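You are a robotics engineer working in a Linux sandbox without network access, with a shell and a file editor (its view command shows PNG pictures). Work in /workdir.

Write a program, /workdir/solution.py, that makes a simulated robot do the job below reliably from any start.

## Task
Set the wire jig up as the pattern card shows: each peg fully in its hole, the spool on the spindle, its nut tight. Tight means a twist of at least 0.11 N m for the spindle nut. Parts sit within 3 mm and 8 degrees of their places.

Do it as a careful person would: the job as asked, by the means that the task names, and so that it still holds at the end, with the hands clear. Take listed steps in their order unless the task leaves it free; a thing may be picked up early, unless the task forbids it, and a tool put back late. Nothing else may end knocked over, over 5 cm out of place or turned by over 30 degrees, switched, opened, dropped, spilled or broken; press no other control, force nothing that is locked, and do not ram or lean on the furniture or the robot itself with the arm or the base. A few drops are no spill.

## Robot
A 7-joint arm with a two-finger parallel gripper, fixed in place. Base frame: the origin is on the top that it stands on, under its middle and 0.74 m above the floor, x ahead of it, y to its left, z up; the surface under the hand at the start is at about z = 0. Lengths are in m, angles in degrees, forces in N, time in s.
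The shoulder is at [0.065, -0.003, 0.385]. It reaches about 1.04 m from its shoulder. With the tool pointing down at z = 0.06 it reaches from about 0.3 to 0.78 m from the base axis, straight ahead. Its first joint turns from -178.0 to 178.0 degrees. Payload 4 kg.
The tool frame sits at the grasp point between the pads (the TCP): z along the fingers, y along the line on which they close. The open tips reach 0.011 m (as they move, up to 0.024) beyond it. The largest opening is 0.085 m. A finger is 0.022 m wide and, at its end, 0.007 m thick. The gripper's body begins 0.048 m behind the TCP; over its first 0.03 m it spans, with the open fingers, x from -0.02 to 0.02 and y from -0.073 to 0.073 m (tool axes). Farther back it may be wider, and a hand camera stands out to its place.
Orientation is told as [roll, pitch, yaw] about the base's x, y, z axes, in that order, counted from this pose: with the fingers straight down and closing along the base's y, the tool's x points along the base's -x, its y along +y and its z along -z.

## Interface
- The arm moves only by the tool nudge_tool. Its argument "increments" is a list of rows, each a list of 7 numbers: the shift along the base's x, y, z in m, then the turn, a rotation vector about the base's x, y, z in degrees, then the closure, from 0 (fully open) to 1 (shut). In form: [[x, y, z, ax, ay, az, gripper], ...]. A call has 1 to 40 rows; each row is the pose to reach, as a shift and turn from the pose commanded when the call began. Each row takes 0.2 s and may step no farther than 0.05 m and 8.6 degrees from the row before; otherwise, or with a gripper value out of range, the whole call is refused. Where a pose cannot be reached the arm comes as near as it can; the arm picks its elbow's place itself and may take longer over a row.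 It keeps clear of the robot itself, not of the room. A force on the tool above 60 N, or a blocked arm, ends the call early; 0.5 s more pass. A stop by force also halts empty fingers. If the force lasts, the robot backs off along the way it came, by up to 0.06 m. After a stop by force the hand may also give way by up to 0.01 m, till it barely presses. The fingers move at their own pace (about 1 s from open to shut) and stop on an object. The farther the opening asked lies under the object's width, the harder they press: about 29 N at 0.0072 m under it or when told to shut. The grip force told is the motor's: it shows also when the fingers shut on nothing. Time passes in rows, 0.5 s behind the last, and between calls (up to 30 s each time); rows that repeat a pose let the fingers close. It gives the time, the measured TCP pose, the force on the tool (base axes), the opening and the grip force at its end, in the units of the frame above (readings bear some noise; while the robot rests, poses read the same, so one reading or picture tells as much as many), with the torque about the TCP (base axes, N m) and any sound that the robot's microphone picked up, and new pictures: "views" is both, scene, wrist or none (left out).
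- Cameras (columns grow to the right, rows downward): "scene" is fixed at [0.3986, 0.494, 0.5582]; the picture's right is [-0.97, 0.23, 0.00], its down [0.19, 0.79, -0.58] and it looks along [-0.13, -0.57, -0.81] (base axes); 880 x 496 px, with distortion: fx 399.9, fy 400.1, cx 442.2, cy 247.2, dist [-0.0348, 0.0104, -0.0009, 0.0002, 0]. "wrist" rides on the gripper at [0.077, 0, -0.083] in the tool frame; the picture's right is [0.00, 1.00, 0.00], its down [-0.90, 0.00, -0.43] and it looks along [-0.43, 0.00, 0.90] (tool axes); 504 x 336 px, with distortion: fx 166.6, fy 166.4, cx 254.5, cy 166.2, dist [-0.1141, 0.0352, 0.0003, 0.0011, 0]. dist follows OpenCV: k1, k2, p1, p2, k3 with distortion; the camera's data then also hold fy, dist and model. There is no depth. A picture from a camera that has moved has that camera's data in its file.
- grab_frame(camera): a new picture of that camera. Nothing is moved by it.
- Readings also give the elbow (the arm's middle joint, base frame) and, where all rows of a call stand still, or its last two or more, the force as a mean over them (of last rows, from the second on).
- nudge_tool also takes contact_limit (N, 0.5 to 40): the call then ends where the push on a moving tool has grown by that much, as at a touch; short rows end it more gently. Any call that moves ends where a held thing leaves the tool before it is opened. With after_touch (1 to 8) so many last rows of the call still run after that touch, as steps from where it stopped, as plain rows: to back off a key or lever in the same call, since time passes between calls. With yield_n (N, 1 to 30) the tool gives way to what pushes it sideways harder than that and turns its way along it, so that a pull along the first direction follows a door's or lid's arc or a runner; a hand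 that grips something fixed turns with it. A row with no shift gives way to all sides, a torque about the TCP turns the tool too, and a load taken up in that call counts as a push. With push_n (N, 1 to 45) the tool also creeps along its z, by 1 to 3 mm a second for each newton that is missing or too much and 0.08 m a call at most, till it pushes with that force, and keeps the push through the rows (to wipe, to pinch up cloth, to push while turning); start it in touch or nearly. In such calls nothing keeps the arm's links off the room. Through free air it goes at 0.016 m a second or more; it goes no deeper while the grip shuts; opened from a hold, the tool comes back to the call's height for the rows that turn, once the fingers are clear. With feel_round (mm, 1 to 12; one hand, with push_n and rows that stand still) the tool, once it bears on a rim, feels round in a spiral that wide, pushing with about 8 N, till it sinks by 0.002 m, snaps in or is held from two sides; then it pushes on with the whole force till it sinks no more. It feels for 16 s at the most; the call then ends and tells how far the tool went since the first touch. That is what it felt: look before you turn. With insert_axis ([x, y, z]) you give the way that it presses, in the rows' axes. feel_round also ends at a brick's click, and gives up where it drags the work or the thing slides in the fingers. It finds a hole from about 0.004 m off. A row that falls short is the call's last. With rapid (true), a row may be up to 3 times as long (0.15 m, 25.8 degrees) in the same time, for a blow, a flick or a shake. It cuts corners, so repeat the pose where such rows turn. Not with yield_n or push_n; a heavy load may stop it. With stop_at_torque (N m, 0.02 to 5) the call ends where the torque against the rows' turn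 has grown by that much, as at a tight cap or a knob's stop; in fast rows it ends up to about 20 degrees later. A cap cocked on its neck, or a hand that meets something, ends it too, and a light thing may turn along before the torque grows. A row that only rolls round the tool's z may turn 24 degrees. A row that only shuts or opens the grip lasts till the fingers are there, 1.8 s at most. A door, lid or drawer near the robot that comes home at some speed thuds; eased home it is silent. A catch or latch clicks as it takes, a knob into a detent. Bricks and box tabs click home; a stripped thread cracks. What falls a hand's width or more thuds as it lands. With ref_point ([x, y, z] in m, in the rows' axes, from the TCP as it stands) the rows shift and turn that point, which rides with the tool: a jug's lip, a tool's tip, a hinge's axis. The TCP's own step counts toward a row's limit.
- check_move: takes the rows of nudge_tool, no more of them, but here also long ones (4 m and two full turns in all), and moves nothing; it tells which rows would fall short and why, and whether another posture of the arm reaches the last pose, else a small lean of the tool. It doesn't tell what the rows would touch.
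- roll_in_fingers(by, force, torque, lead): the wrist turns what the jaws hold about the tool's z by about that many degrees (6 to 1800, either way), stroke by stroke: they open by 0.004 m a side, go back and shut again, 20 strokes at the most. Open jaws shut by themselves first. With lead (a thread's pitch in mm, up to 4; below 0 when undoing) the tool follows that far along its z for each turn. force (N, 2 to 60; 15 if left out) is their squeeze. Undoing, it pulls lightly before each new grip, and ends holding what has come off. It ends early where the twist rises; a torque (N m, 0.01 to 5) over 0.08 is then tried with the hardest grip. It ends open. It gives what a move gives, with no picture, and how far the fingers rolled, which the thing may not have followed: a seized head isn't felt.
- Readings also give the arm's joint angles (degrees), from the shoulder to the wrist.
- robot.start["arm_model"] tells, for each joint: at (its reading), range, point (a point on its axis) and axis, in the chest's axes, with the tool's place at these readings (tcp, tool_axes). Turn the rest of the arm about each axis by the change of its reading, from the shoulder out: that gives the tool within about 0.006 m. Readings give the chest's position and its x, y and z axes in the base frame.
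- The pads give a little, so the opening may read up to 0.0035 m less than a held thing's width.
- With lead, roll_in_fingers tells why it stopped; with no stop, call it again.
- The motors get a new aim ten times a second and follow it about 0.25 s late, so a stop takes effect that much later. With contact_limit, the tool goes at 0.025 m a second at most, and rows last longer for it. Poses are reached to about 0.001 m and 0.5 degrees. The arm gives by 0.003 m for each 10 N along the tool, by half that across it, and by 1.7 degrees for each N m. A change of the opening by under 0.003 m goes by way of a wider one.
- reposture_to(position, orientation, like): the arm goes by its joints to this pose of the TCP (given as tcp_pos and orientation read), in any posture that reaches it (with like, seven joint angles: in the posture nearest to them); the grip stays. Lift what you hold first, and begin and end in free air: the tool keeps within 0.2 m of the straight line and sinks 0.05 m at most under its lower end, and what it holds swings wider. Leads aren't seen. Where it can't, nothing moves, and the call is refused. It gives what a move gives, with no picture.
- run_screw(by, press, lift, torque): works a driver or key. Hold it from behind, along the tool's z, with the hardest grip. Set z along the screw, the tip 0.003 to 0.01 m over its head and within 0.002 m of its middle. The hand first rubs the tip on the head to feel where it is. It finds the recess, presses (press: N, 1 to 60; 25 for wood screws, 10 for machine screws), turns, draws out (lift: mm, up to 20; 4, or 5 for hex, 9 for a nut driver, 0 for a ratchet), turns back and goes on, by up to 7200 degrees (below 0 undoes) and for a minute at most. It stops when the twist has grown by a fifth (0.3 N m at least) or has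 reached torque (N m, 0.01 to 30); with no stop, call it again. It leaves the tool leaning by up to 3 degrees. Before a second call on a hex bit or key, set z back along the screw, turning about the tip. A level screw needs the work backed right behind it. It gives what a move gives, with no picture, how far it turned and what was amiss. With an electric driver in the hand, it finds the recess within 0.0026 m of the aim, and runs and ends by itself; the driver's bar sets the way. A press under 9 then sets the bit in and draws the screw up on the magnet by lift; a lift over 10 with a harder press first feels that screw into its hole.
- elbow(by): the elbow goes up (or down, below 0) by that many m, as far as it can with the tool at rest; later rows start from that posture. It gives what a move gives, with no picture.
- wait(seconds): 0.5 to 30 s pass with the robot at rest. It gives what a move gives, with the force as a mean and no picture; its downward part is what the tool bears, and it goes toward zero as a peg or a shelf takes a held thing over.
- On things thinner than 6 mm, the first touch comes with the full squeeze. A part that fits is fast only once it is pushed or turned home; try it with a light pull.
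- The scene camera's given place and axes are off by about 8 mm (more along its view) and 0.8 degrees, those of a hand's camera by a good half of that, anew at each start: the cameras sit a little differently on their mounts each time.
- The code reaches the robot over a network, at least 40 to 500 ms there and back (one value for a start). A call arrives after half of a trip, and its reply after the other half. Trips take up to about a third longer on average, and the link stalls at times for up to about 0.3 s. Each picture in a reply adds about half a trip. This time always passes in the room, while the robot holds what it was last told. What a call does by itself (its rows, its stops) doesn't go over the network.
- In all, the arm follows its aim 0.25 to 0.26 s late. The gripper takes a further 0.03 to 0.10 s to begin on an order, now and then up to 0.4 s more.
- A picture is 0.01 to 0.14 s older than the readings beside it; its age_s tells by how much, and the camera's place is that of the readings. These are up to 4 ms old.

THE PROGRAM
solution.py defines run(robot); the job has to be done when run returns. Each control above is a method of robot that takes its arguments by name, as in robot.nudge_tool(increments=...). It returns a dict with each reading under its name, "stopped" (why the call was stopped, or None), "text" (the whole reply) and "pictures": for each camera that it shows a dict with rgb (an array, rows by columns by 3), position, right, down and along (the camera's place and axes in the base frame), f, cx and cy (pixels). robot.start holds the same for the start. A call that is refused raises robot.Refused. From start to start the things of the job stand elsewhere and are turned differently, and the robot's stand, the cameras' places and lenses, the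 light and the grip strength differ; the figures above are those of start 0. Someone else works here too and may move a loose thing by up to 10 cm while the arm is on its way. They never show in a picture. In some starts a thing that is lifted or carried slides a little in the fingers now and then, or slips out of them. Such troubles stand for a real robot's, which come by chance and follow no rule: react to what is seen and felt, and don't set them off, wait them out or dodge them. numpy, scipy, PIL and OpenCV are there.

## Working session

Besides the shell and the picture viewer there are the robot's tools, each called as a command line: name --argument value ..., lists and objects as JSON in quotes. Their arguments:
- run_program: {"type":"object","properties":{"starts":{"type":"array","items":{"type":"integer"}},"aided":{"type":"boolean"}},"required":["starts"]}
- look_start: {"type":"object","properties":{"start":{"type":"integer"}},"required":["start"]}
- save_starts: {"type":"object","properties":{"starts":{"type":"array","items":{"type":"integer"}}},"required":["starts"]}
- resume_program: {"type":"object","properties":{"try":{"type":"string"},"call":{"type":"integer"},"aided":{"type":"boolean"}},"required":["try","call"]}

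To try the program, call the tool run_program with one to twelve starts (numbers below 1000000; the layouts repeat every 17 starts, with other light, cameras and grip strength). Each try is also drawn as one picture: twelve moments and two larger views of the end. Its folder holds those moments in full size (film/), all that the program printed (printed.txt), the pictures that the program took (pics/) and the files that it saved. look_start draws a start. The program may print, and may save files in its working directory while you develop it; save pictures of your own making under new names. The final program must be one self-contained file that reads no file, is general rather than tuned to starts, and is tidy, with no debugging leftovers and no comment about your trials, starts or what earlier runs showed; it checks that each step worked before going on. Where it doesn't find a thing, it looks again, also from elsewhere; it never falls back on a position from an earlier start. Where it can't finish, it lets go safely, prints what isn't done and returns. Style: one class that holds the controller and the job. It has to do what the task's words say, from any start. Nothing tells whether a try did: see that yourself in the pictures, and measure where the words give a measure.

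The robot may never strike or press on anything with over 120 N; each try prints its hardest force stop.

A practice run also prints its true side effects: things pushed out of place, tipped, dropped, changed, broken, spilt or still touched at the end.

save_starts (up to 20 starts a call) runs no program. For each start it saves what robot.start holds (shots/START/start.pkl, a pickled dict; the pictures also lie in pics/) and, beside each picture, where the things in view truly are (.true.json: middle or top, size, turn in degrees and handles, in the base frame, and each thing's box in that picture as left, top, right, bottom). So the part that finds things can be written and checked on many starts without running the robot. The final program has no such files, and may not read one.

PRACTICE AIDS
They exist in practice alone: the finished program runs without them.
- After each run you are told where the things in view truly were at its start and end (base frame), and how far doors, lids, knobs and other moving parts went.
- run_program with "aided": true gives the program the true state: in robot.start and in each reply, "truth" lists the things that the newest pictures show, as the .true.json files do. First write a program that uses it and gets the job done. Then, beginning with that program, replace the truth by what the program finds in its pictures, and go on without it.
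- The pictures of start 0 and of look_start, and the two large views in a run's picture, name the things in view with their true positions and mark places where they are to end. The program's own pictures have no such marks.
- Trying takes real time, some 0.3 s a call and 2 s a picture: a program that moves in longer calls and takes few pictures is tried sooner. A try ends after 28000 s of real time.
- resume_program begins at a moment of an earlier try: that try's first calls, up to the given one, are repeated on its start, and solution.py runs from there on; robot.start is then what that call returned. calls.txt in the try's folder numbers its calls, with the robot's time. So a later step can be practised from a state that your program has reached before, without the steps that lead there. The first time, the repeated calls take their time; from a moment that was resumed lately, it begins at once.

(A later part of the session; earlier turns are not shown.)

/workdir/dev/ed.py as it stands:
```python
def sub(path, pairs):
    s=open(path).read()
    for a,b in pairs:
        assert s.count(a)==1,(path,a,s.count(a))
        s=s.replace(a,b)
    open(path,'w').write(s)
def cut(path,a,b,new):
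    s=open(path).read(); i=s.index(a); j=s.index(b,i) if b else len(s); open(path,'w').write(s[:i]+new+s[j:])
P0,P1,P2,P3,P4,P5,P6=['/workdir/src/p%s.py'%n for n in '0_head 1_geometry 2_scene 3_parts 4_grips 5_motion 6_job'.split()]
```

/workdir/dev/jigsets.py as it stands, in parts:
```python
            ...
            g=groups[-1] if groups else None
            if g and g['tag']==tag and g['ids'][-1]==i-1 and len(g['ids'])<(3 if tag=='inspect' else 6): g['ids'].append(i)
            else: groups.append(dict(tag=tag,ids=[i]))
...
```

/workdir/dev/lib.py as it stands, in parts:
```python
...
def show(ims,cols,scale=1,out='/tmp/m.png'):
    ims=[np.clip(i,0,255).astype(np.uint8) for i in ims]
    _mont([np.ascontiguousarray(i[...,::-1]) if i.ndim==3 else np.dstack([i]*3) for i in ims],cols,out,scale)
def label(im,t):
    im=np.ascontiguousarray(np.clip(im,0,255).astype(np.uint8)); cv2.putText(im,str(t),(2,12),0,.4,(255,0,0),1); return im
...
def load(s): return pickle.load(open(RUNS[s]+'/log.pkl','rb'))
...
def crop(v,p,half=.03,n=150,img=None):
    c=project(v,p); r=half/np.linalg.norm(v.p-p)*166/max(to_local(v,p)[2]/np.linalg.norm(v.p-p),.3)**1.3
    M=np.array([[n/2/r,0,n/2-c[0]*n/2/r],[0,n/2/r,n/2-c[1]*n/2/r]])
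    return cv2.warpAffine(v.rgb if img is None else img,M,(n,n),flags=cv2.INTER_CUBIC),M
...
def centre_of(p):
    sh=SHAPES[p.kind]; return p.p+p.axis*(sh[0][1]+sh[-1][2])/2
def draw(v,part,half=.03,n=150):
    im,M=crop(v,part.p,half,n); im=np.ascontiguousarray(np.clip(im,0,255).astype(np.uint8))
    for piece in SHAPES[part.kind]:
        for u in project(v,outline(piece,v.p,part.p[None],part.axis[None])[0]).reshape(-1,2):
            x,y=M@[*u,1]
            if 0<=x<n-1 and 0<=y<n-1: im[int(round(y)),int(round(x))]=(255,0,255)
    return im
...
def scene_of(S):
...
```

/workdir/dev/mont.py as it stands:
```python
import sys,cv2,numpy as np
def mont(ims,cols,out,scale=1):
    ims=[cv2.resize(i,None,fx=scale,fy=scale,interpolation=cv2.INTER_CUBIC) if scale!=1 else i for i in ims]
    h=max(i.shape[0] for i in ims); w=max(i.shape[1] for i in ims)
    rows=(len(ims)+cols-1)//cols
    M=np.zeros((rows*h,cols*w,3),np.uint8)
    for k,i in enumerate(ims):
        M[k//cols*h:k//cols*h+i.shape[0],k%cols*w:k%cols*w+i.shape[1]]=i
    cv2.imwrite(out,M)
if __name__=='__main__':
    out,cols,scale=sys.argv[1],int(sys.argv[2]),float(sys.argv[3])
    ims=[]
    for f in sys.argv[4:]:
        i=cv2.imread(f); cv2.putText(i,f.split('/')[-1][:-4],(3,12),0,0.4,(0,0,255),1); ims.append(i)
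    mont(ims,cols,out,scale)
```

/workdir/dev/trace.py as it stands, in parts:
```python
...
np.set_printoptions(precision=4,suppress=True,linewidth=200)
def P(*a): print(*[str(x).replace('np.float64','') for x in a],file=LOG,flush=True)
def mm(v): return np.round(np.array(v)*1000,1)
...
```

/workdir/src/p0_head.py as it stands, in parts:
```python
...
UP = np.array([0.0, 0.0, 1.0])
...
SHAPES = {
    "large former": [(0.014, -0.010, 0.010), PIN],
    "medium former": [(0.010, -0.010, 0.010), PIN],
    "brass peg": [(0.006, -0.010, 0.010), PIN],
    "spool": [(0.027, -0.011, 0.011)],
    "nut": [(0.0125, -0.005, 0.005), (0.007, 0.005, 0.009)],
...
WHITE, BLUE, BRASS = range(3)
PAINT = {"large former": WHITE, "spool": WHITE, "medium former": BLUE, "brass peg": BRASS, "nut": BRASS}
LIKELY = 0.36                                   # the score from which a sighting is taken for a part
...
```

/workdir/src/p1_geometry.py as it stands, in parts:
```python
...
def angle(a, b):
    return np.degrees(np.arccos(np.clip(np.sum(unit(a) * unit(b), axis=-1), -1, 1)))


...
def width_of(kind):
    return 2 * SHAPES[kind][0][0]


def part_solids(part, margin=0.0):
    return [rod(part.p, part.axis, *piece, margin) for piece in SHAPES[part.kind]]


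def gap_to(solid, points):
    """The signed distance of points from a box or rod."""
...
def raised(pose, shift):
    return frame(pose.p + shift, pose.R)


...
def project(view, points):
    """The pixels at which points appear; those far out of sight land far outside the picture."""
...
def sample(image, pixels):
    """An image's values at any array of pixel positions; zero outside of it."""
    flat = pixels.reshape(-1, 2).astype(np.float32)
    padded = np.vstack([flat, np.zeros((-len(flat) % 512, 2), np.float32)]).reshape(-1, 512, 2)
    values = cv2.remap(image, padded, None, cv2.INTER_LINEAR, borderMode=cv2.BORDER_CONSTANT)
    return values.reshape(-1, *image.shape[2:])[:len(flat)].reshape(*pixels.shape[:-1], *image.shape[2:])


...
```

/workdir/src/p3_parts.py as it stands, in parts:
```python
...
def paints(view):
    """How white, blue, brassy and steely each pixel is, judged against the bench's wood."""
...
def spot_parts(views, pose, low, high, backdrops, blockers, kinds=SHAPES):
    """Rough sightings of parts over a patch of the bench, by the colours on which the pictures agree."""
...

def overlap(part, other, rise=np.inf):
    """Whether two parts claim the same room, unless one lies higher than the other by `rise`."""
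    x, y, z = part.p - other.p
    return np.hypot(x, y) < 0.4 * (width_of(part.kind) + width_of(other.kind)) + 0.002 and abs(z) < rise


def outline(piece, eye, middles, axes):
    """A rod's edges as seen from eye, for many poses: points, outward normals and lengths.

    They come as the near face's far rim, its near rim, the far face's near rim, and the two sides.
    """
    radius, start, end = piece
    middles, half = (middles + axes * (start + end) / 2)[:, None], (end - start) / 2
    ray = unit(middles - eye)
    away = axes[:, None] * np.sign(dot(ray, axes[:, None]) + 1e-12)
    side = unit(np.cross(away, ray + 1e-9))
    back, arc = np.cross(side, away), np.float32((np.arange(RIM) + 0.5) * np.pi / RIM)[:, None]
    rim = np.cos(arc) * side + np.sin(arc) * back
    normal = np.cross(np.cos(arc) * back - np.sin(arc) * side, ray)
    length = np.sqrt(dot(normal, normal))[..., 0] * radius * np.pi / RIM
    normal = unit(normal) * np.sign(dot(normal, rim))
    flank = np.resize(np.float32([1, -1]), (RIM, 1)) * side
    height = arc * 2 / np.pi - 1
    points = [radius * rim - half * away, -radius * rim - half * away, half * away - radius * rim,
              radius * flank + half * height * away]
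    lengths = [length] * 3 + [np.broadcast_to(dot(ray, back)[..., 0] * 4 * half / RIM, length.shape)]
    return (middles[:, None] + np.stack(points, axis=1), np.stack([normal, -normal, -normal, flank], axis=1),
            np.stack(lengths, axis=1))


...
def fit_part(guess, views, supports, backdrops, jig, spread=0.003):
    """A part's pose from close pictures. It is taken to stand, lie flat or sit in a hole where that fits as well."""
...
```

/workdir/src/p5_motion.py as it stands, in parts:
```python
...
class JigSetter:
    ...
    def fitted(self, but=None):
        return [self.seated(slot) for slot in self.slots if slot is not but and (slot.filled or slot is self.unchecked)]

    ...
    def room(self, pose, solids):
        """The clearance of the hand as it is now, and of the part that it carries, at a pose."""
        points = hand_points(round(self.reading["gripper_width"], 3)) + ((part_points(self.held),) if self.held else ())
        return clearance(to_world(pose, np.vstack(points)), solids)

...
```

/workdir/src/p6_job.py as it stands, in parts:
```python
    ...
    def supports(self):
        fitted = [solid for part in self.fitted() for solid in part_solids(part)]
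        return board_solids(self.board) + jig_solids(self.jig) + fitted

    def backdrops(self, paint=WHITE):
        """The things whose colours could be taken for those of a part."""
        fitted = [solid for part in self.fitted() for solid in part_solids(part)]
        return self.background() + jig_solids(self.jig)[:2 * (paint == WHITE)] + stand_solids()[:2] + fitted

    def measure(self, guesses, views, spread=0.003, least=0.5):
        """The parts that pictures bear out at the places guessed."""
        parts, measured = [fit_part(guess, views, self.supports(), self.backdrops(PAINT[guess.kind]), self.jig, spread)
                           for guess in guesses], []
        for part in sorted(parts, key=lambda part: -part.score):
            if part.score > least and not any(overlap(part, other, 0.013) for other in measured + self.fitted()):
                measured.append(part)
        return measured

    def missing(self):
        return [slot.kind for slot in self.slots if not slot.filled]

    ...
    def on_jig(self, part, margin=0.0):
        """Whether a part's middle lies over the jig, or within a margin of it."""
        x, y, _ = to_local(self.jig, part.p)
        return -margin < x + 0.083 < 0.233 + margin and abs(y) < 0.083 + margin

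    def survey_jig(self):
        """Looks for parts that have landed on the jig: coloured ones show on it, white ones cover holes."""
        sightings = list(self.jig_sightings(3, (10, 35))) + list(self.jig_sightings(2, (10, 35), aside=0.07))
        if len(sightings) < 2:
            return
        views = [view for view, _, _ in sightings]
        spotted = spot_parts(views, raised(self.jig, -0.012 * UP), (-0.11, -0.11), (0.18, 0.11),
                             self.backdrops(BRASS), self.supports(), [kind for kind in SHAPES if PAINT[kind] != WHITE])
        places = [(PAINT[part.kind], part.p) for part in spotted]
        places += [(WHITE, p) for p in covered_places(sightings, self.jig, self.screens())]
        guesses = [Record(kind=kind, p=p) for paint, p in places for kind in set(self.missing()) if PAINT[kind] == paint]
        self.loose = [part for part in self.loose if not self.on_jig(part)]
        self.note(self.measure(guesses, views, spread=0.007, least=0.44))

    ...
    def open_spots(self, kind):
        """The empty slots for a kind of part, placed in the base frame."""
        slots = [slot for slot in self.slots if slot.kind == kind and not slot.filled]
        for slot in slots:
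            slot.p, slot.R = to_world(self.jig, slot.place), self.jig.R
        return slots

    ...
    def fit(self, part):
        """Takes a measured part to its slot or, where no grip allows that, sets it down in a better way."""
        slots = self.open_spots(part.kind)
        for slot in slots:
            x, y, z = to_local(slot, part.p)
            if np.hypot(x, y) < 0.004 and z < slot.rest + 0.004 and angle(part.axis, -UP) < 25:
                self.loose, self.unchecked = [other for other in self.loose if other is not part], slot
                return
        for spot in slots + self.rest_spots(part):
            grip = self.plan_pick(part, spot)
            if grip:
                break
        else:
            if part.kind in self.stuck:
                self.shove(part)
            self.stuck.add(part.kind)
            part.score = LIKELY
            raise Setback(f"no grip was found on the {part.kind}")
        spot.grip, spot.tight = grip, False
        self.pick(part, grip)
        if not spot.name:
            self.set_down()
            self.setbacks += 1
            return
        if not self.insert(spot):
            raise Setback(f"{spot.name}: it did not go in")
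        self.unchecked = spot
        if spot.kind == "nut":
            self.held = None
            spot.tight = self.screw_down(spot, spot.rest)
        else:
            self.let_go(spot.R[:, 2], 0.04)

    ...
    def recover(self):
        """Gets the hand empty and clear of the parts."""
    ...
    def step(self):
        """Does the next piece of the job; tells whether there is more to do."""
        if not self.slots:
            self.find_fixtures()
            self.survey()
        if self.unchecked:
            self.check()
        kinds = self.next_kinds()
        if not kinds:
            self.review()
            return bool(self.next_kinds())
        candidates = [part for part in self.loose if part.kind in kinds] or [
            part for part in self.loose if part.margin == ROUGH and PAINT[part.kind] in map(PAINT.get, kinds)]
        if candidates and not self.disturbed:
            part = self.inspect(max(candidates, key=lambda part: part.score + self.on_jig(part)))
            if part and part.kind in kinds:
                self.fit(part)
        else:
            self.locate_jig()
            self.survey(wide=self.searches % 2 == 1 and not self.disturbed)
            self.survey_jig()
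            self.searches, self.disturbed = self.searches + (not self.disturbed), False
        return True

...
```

```bash
cd /workdir; for d in runs/018*; do echo $d; grep -h -E 'DROP|stroke|< survey_jig|shoved' $d/log.txt 2>/dev/null| sed 's/  */ /g' | cut -c1-150; done; grep -h -A9 '> shove' runs/018_start1{54,57,60}/log.txt | grep -v -E 'elbow|> touch' | cut -c1-140 | head -50
```

```text
runs/018_start154
 DROP large former jig [-40.4 20.2 54.2]
 < survey_jig None l0.51[-45. 20. 19.]18 TRUE l[-45. 20. 12.]19 94s
 shoved to [414.7 38. 48.9]
 DROP large former jig [39.3 20.1 53.3]
 < survey_jig None l0.58[43. 44. 14.]90 TRUE l[42. 38. 14.]90 115s
 DROP brass peg jig [101.1 19.7 79.9]
 < survey_jig None b0.61[102. 19. 9.]0 TRUE b[102. 18. 4.]0 156s
 shoved to [542.6 177.3 42.5]
 DROP brass peg jig [19.9 60. 52.6]
 < survey_jig None TRUE b[20. 60. 5.]0 49s
 < survey_jig None b0.49[20. 61. 7.]0 TRUE b[20. 60. 6.]0 50s
 DROP spool jig [ 44.8 -17.6 61.4]
 < survey_jig None s0.60[ 44. -18. 31.]2 TRUE s[ 45. -18. 31.]0 55s
 < survey_jig None TRUE 40s
 stroke 24 18 [521. 187.7 73. ] F [-0.6, -0.7, 0.0] M [0.0, -0.08, -0.17] stopped in row 17: t None
 stroke 25 10 [520.9 187.5 74.5] F [0.0, 0.0, -0.7] M [0.03, 0.01, -0.05] stopped in row 3: th None
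runs/018_start157
 shoved to [581.3 444.9 21. ]
 shoved to [646.3 463.3 33. ]
 DROP large former jig [-118.1 23.5 78.9]
 < survey_jig None TRUE 74s
 DROP large former jig [22.6 23. 83. ]
 < survey_jig None l0.76[13. 63. 10.]180 TRUE l[13. 63. 16.]180 127s
 DROP brass peg jig [19.9 61.2 55.1]
 < survey_jig None b0.63[19. 35. 6.]90 TRUE b[19. 41. 6.]90 77s
 DROP nut jig [116.9 19.7 66.4]
 < survey_jig None TRUE n[127. 19. 23.]90 45s
 < survey_jig None b0.44[152. -10. -3.]0 TRUE n[127. 19. 24.]90 51s
 < survey_jig None n0.69[130. 20. 21.]134 TRUE n[127. 19. 23.]90 50s
 < survey_jig None n0.72[129. 19. 23.]91 TRUE n[127. 19. 24.]90 47s
 stroke 24 18 [446.6 84.2 75.6] F [-0.7, 2.0, -0.1] M [-0.01, -0.04, -0.13] stopped in row 16: t None
 stroke 25 10 [445.2 84.7 74.6] F [-0.9, 0.4, 0.5] M [0.01, 0.03, -0.14] stopped in row 3: th None
runs/018_start160
 DROP large former jig [-39.8 20.6 52.2]
 < survey_jig None l0.59[-41. 2. 14.]90 TRUE l[-45. 4. 14.]90 71s
 shoved to [543. 253.9 48.2]
 DROP large former jig [ 9.4 -2.5 50. ]
 < survey_jig None l0.51[10. -3. 21.]0 TRUE l[11. -3. 16.]0 89s
 shoved to [481.2 215.8 26. ]
 DROP brass peg jig [ 0.7 20.1 52.9]
 < survey_jig None b0.50[ 0. 20. 9.]0 TRUE b[ 0. 20. 5.]0 119s
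 DROP brass peg jig [ 29.6 -42.5 80.1]
 < survey_jig None b0.71[ 11. -32. 6.]90 TRUE b[ 13. -37. 6.]90 60s
 DROP brass peg jig [ 1.2 -58.4 51.8]
 < survey_jig None TRUE 54s
 DROP brass peg jig [-19.3 59.3 77.8]
 < survey_jig None b0.60[-29. 60. 6.]90 TRUE b[-24. 57. 6.]90 93s
 < survey_jig None TRUE 53s
 DROP spool jig [114.3 20.6 65.6]
 < survey_jig None s0.80[115. 19. -0.]0 TRUE s[115. 20. -0.]0 57s
 stroke 24 18 [725.1 255.3 75.6] F [0.1, -0.7, -0.7] M [-0.02, 0.02, -0.02] stopped in row 16: t None
 stroke 25 10 [726.1 255.8 74.1] F [-0.8, -0.8, 1.1] M [-0.02, 0.0, -0.15] stopped in row 3: th None
runs/018_start163
 DROP large former jig [-65.1 -40.8 51.1]
 < survey_jig None l0.72[-70. -74. 10.]180 TRUE l[-70. -74. 16.]180 39s
 < survey_jig None TRUE 43s
 shoved to [366.3 493.7 14. ]
 shoved to [407.3 417.2 19.5]
 DROP brass peg jig [-69.3 17.8 80.8]
 < survey_jig None TRUE b[-70. 17. 16.]0 83s
 DROP large former jig [37.5 18.8 77.8]
 < survey_jig None l0.56[95. 21. -2.]180 b0.30[-88. 32. -3.]0 TRUE l[95. 21. 4.]180 b[-71. 17. 17.]0 118s
 DROP brass peg jig [-55.1 58.9 53.5]
 < survey_jig None b0.71[-56. 59. 21.]0 b0.33[-50. 86. 4.]0 TRUE b[-55. 60. 16.]0 b[-70. 17. 16.]0 71s
 < survey_jig None b0.50[-70. 17. 21.]0 b0.24[ 78. -98. -24.]0 TRUE b[-70. 18. 16.]0 47s
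 DROP brass peg jig [20.7 58.9 54. ]
 < survey_jig None TRUE b[-7. 56. 7.]90 61s
 < survey_jig None TRUE b[-7. 56. 6.]90 56s
 < survey_jig None TRUE b[-7. 56. 6.]90 41s
 < survey_jig None TRUE b[-7. 56. 7.]90 60s
 DROP spool jig [115.4 20.9 66.3]
 < survey_jig None s0.96[115. 20. -1.]0 TRUE b[-7. 56. 7.]90 s[115. 20. 0.]0 68s
 stroke 24 18 [340.5 116.1 73.1] F [0.0, 0.6, 0.9] M [-0.01, -0.02, -0.09] stopped in row 17: t None
 stroke 25 10 [337.1 120.1 74.5] F [-1.3, -0.1, -0.5] M [0.0, -0.05, -0.19] stopped in row 3: th None
runs/018_start168
 shoved to [602.9 458.9 21. ]
 shoved to [455.7 317. 21. ]
 DROP large former jig [-41.9 20.4 50.9]
 < survey_jig None l0.53[-40. 20. 9.]0 TRUE l[-40. 21. 5.]0 77s
 DROP large former jig [40.1 21.4 55. ]
 < survey_jig None l0.49[ 1. 68. 14.]90 TRUE l[ 6. 71. 14.]90 53s
 DROP medium former jig [ 38.3 -39.1 52.7]
 < survey_jig None m0.99[ 41. -64. 10.]90 TRUE m[ 40. -59. 10.]90 70s
 DROP spool jig [115.4 20.7 67.3]
 < survey_jig None s0.59[115. 20. -1.]0 TRUE s[115. 20. -1.]0 91s
 stroke 34 13 [310.2 225.3 75.3] F [0.0, 0.0, -0.6] M [0.02, 0.02, -0.13] stopped in row 3: th None
 stroke 35 10 [311.4 225.2 74.2] F [-0.1, 0.3, 0.3] M [0.01, -0.01, -0.04] stopped in row 9: th None
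 > shove large former[414.7  68.   48.9] 0.53 @217/309
  < touch 0.0001 F [-0.2, 0.9, -0.1] 2s
  < touch -0.0000 F [-0.4, 0.2, -0.5] 3s
   shoved to [414.7  38.   48.9]
 > inspect large former[414.7  38.   48.9] 0.53 @236/323
    label -0.16
 < inspect large former[421.5  40.7  50.8] 0.59 err [0.3 0.  0.6] tilt 40/43 14s
 > plan_pick large former[421.5  40.7  50.8] 0.59 large former in B3 @244/337
--
 > shove brass peg[513.1 177.3  42.5] 0.64 @710/1137
  < touch -0.0011 F [-0.2, 0.5, 0.1] 3s
  < touch 0.0005 F [0.7, 0.3, -0.2] 2s
   shoved to [542.6 177.3  42.5]
 > inspect brass peg[542.6 177.3  42.5] 0.64 @737/1160
 < inspect brass peg[536.7 176.6  27.5] 0.85 err [ 0.2  0.8 -0.5] tilt 90/90 19s
 > plan_pick brass peg[536.7 176.6  27.5] 0.85 brass peg in D3 @747/1179
--
 > shove medium former[678.3 470.9  21. ] 0.77 @142/169
  < touch -0.0001 F [0.5, -0.4, 0.9] 3s
  < touch -0.0004 F [0.0, -0.1, 0.7] 4s
   shoved to [581.3 444.9  21. ]
 > inspect brass peg[662.1 436.5  33. ] 0.83 @163/185
 < inspect brass peg[661.7 436.6  33. ] 0.81 err [-0.3 -0.4 -0.5] tilt 0/0 14s
 > shove brass peg[661.7 436.6  33. ] 0.81 @172/199
  < touch 0.0003 F [-0.5, 0.0, 0.4] 3s
  < touch -0.0008 F [-0.3, 1.0, 0.0] 2s
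   shoved to [646.3 463.3  33. ]
 > inspect brass peg[646.3 463.3  33. ] 0.81 @192/214
 < inspect brass peg[662.9 468.    6. ] 0.98 err [ 0.1 -0.4  0. ] tilt 90/90 19s
--
 > shove large former[569.  238.5  48.2] 0.57 @225/284
  < touch 0.0014 F [0.3, 0.2, -0.5] 2s
  < touch -0.0002 F [-0.6, 0.3, 0.3] 3s
   shoved to [543.  253.9  48.2]
 > inspect large former[543.  253.9  48.2] 0.57 @246/299
    label 0.00
 < inspect large former[544.2 253.3  48.2] 0.61 err [-0.5  0.1  0.2] tilt 90/90 13s
 > plan_pick large former[544.2 253.3  48.2] 0.61 large former in B3 @253/312
--
 > shove medium former[488.  211.8  26. ] 1.04 @517/681
  < touch -0.0008 F [0.1, -0.3, -0.4] 3s
  < touch 0.0021 F [1.8, -3.4, 2.6] 3s
   shoved to [481.2 215.8  26. ]
 > inspect medium former[481.2 215.8  26. ] 1.04 @540/699
 < inspect medium former[487.  211.   26.1] 1.01 err [ 0.1 -1.1 -0.6] tilt 48/49 25s
 > plan_pick medium former[487.  211.   26.1] 1.01 medium former in B6 @548/724
 < plan_pick medium former[-2.  0. 17.] 0.00  3s
```

```bash
cd /workdir && cp dev/jigsets.pkl dev/jigsets17.pkl && sed -i 's/else 6): g/else 5): g/' dev/jigsets.py && python dev/jigsets.py 018_start154 018_start157 018_start160 018_start163 018_start168 && cat > /tmp/a.py <<'EOF'
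exec(open('/workdir/dev/lib.py').read())
SETS=pickle.load(open('dev/jigsets.pkl','rb')); ims=[]
for n,S in enumerate(SETS):
    if S['tag']!='survey_jig': continue
    for t in S['T']:
        if PAINT[t['kind']]!=BRASS or not(-.085<t['l'][0]<.15 and abs(t['l'][1])<.085): continue
        J,vs=scene_of(S)
        p=fit_part(Record(kind=t['kind'],p=t['c']),vs,J.supports(),J.backdrops(BRASS),J.jig)
        sp=spot_parts(vs, raised(J.jig, -0.012 * UP), (-0.11, -0.11), (0.18, 0.11),J.backdrops(BRASS), J.supports(), [k for k in SHAPES if PAINT[k] != WHITE])
        print(n,S['run'][-3:],len(vs),t['kind'],np.round(t['l']*1e3),t['tilt'],'-> %.2f'%p.score,np.round((centre_of(p)-t['c'])*1e3),round(angle(p.axis,-UP)),[any(overlap(p,o,.013) for o in J.fitted())],[(q.kind[0],round(float(q.score),2),np.round(np.linalg.norm(q.p-t['c'])*1e3)) for q in sp])
        if p.score<.62: ims+=[label(draw(v,p,.03,130),'%d %.2f'%(n,p.score)) for v in (vs*2)[:5]]+[crop(vs[0],p.p,.03,130,paints(vs[0])[...,:3]*255)[0]]
show(ims,12)
EOF
python /tmp/a.py | sed 's/np.float64//g'
```

```text
63 33
5 154 5 brass peg [102.  19.   4.] 0 -> 0.60 [-0.  0. -1.] 0 [False] [('b', 0.76, (105.0)), ('b', 0.74, (132.0)), ('b', 0.73, (96.0)), ('b', 0.46, (2.0)), ('b', 0.39, (114.0))]
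10 154 5 brass peg [20. 60.  5.] 0 -> 0.41 [-0.  0. -2.] 0 [False] [('b', 0.38, (9.0))]
11 154 5 brass peg [20. 60.  5.] 0 -> 0.49 [-1.  1. -4.] 0 [False] [('b', 0.61, (9.0))]
20 157 5 brass peg [19. 41.  7.] 90 -> 0.64 [-0.  0. -0.] 90 [False] [('b', 0.49, (5.0)), ('b', 0.44, (175.0))]
22 157 5 nut [127.  19.  24.] 90 -> 0.33 [ 0. -1. -1.] 89 [False] [('b', 0.37, (21.0)), ('b', 0.29, (12.0))]
23 157 5 nut [127.  19.  24.] 90 -> 0.33 [-1. -1. -1.] 89 [False] [('b', 0.37, (22.0)), ('b', 0.34, (12.0))]
31 160 5 brass peg [ 0. 20.  5.] 0 -> 0.50 [-0.  0. -1.] 0 [False] [('b', 0.75, (168.0)), ('b', 0.57, (9.0)), ('n', 0.28, (129.0))]
33 160 5 brass peg [ 13. -37.   7.] 90 -> 0.72 [-0.  0. -1.] 90 [False] [('b', 0.5, (8.0)), ('b', 0.27, (77.0))]
36 160 5 brass peg [-24.  58.   6.] 90 -> 0.60 [ 0.  1. -0.] 90 [False] [('b', 0.54, (9.0)), ('b', 0.35, (157.0)), ('b', 0.32, (157.0)), ('b', 0.32, (158.0))]
44 163 5 brass peg [-71.  17.  17.] 0 -> 0.41 [-1.  0. -1.] 0 [False] [('b', 0.64, (10.0))]
45 163 5 brass peg [-70.  17.  17.] 0 -> 0.39 [-0.  0. -1.] 0 [False] [('b', 0.65, (9.0))]
47 163 5 brass peg [-55.  60.  17.] 0 -> 0.72 [ 0.  1. -2.] 0 [False] [('b', 0.6, (59.0)), ('b', 0.57, (3.0)), ('b', 0.57, (46.0))]
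47 163 5 brass peg [-70.  17.  17.] 0 -> 0.39 [ 1.  1. -2.] 0 [False] [('b', 0.6, (40.0)), ('b', 0.57, (45.0)), ('b', 0.57, (9.0))]
49 163 5 brass peg [-70.  17.  16.] 0 -> 0.51 [-0.  0. -1.] 0 [False] [('b', 0.55, (4.0))]
51 163 5 brass peg [-7. 56.  7.] 90 -> 0.58 [ 1.  0. -0.] 90 [True] [('b', 0.6, (8.0))]
52 163 5 brass peg [-7. 56.  6.] 90 -> 0.59 [1. 0. 0.] 90 [True] [('b', 0.49, (6.0))]
53 163 5 brass peg [-7. 56.  6.] 90 -> 0.59 [ 1.  0. -0.] 90 [True] [('b', 0.63, (8.0))]
```

View /tmp/m.png

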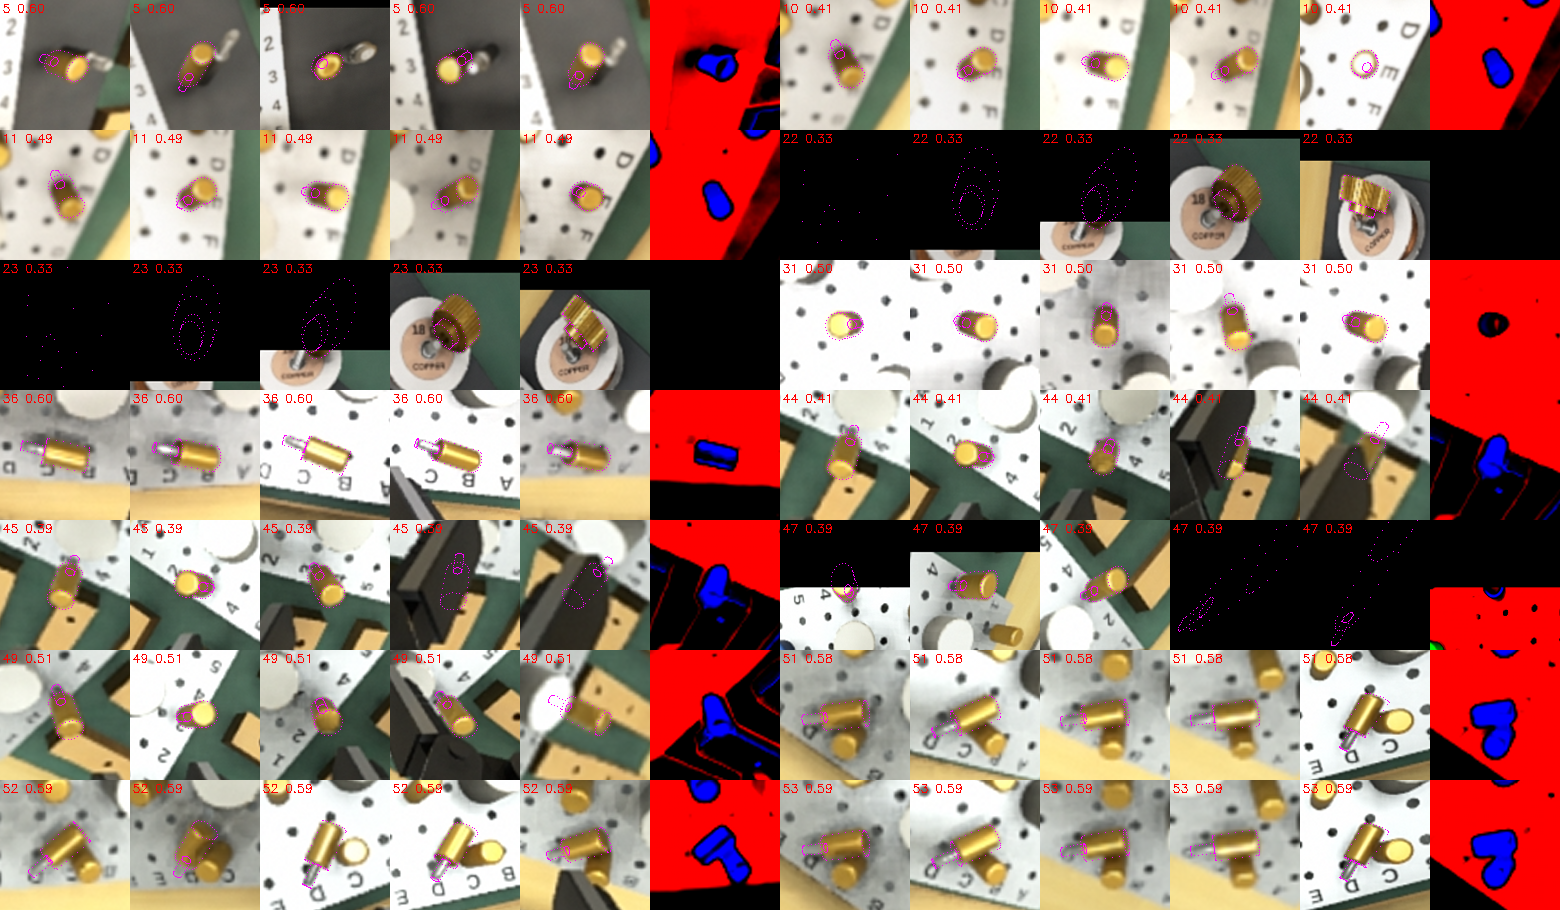

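```bash
cd /workdir && cat > /tmp/e.py <<'EOF'
exec(open('/workdir/dev/ed.py').read())
cut(P3,'def overlap(','def outline(','''def overlap(part, other):
    """Whether two rough sightings claim the same place on the bench."""
    return np.linalg.norm((part.p - other.p)[:2]) < 0.4 * (width_of(part.kind) + width_of(other.kind)) + 0.002


def clash(part, other):
    """Whether two measured parts would take up the same room."""
    return min(gap_to(part_solids(a)[0], b.p) for a, b in ((part, other), (other, part))) < 0.003


''')
cut(P6,'    def measure(self','    def missing(','''    def measure(self, guesses, views, spread=0.003):
        """The parts that pictures bear out at the places guessed; on the jig they show less plainly."""
        parts, measured = [], []
        for guess in guesses:
            showing = [view for view in views if sample(view.free, project(view, guess.p)) > 0.99]
            parts.append(fit_part(guess, showing if len(showing) > 1 else views, self.supports(),
                                  self.backdrops(PAINT[guess.kind]), self.jig, spread))
        for part in sorted(parts, key=lambda part: -part.score):
            least = 0.5 if not self.on_jig(part) else 0.45 if PAINT[part.kind] == WHITE else LIKELY
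            if part.score > least and not any(clash(part, other) for other in measured + self.fitted()):
                measured.append(part)
        return measured

''')
sub(P6,[(', spread=0.007, least=0.44))',', spread=0.007))'),
('part.score + self.on_jig(part)))','part.score + (part.score > LIKELY and self.on_jig(part))))'),
('''            self.stuck.add(part.kind)
            part.score = LIKELY
''','''            self.stuck.add(part.kind)
'''),
('''        slots = self.open_spots(part.kind)
        for slot in slots:
''','''        slots, part.score = self.open_spots(part.kind), LIKELY
        for slot in slots:
'''),
('''                self.setbacks += 1
                self.recover()
''','''                self.setbacks += 1
                self.disturbed |= self.setbacks % 4 == 0
                self.recover()
''')])
EOF
python /tmp/e.py; python - <<'EOF'
import pickle
A=pickle.load(open('/workdir/dev/jigsets.pkl','rb'));B=pickle.load(open('/workdir/dev/jigsets17.pkl','rb'))
pickle.dump(A+B,open('/workdir/dev/jigsets.pkl','wb')); print(len(A),len(B))
EOF
C="n<63"; (timeout 1500 python dev/t_jig.py 0 "$C" > /tmp/o1 2>&1 & timeout 1500 python dev/t_jig.py 1 "$C"> /tmp/o2 2>&1; wait); sort -n /tmp/o1 /tmp/o2 | sed 's/  */ /g'
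```

```text
63 60
 ~~~~~~~~~~~~^^
 ~~~~~~~~~^^^^^^^^^^^^^^^^^^^^^^^^^^^^^^^^^^^^^^^^^^^^^^^^^^^^^^^^^^^^^^^^^^^^^
 for t in S['T']: J.inspect(Record(kind=t['kind'],p=t['c']+.002,score=.7,axis=-UP,margin=ROUGH))
 if S['tag']=='survey_jig': J.survey_jig()
 File "/workdir/dev/t_jig.py", line 10, in <module>
 File "/workdir/dev/t_jig.py", line 12, in <module>
 File "<string>", line 1316, in measure
 File "<string>", line 1316, in measure
 File "<string>", line 1365, in survey_jig
 File "<string>", line 1381, in inspect
 File "<string>", line 314, in sample
 File "<string>", line 314, in sample
Traceback (most recent call last):
Traceback (most recent call last):
TypeError: reshape() takes exactly 1 argument (0 given)
TypeError: reshape() takes exactly 1 argument (0 given)
```

```bash
cd /workdir && ls && wc -l src/* && grep -n "view.free" src/*.py; cat mk.sh
```

```text
__pycache__
dev
mk.sh
pics
runs
shots
solution.py
src
start0
   65 src/p0_head.py
  257 src/p1_geometry.py
  223 src/p2_scene.py
  265 src/p3_parts.py
   98 src/p4_grips.py
  312 src/p5_motion.py
  591 src/p6_job.py
 1811 total
src/p1_geometry.py:206:    view.free = np.ones(view.rgb.shape[:2], np.float32)
src/p1_geometry.py:208:        view.free -= hand_mask(view, round(opening, 3))
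src/p2_scene.py:20:        seen = sample(view.free, pixels) * ~hidden(view.p, points, solids)
src/p2_scene.py:108:        if (depth > 0.12 and dark[rim].std() < 0.2 * depth and sample(view.free, patch).min() > 0.99
src/p2_scene.py:152:        light = ramp(level - np.median(tones(view)[..., 0][view.free > 0]), -0.75, -0.55)
src/p2_scene.py:175:    return np.median((paper - panel) * (sample(view.free, pixels).min(axis=0) > 0.99), axis=1)
src/p2_scene.py:182:    spots = cv2.GaussianBlur(np.clip(np.min(ring, axis=0) - level, 0, 0.3) * view.free, (0, 0), 1.2)
src/p2_scene.py:208:    if sample(view.free, rings).min() < 0.99:
src/p3_parts.py:7:        woody = (np.abs(tone[..., 2] - 0.43) < 0.17) & (np.abs(tone[..., 1] + 0.12) < 0.14) & (view.free > 0)
src/p3_parts.py:20:    height, width = view.free.shape
src/p3_parts.py:31:    return view.free * (1 - cv2.resize(covered, view.free.shape[::-1], interpolation=cv2.INTER_NEAREST))
src/p3_parts.py:44:    images = [np.dstack([paints(view)[..., :3], np.ones_like(view.free)]) * backdrop_free(view, backdrops)[..., None]
src/p3_parts.py:84:        due = (sample(view.free, project(view, ends)) > 0.99) & ~hidden(view.p, ends, screens)
src/p3_parts.py:145:            return points, pixels, outward, lengths * sample(view.free, pixels), change, step[..., 3]
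src/p3_parts.py:199:        view.faint = (view.free - view.plain) * (PAINT[kind] == WHITE)
src/p3_parts.py:211:        vote += facing * abs(facing) * (rim - label - 0.08) * sample(view.free, np.vstack(rings)).mean() ** 4
src/p3_parts.py:258:    view = Record(**{**vars(view), "free": np.ones_like(view.free)})
src/p6_job.py:96:            showing = [view for view in views if sample(view.free, project(view, guess.p)) > 0.99]
#!/bin/bash
cd /workdir; cat src/p[0-9]*.py $@ > solution.py; python -m py_compile solution.py && wc -l solution.py
```

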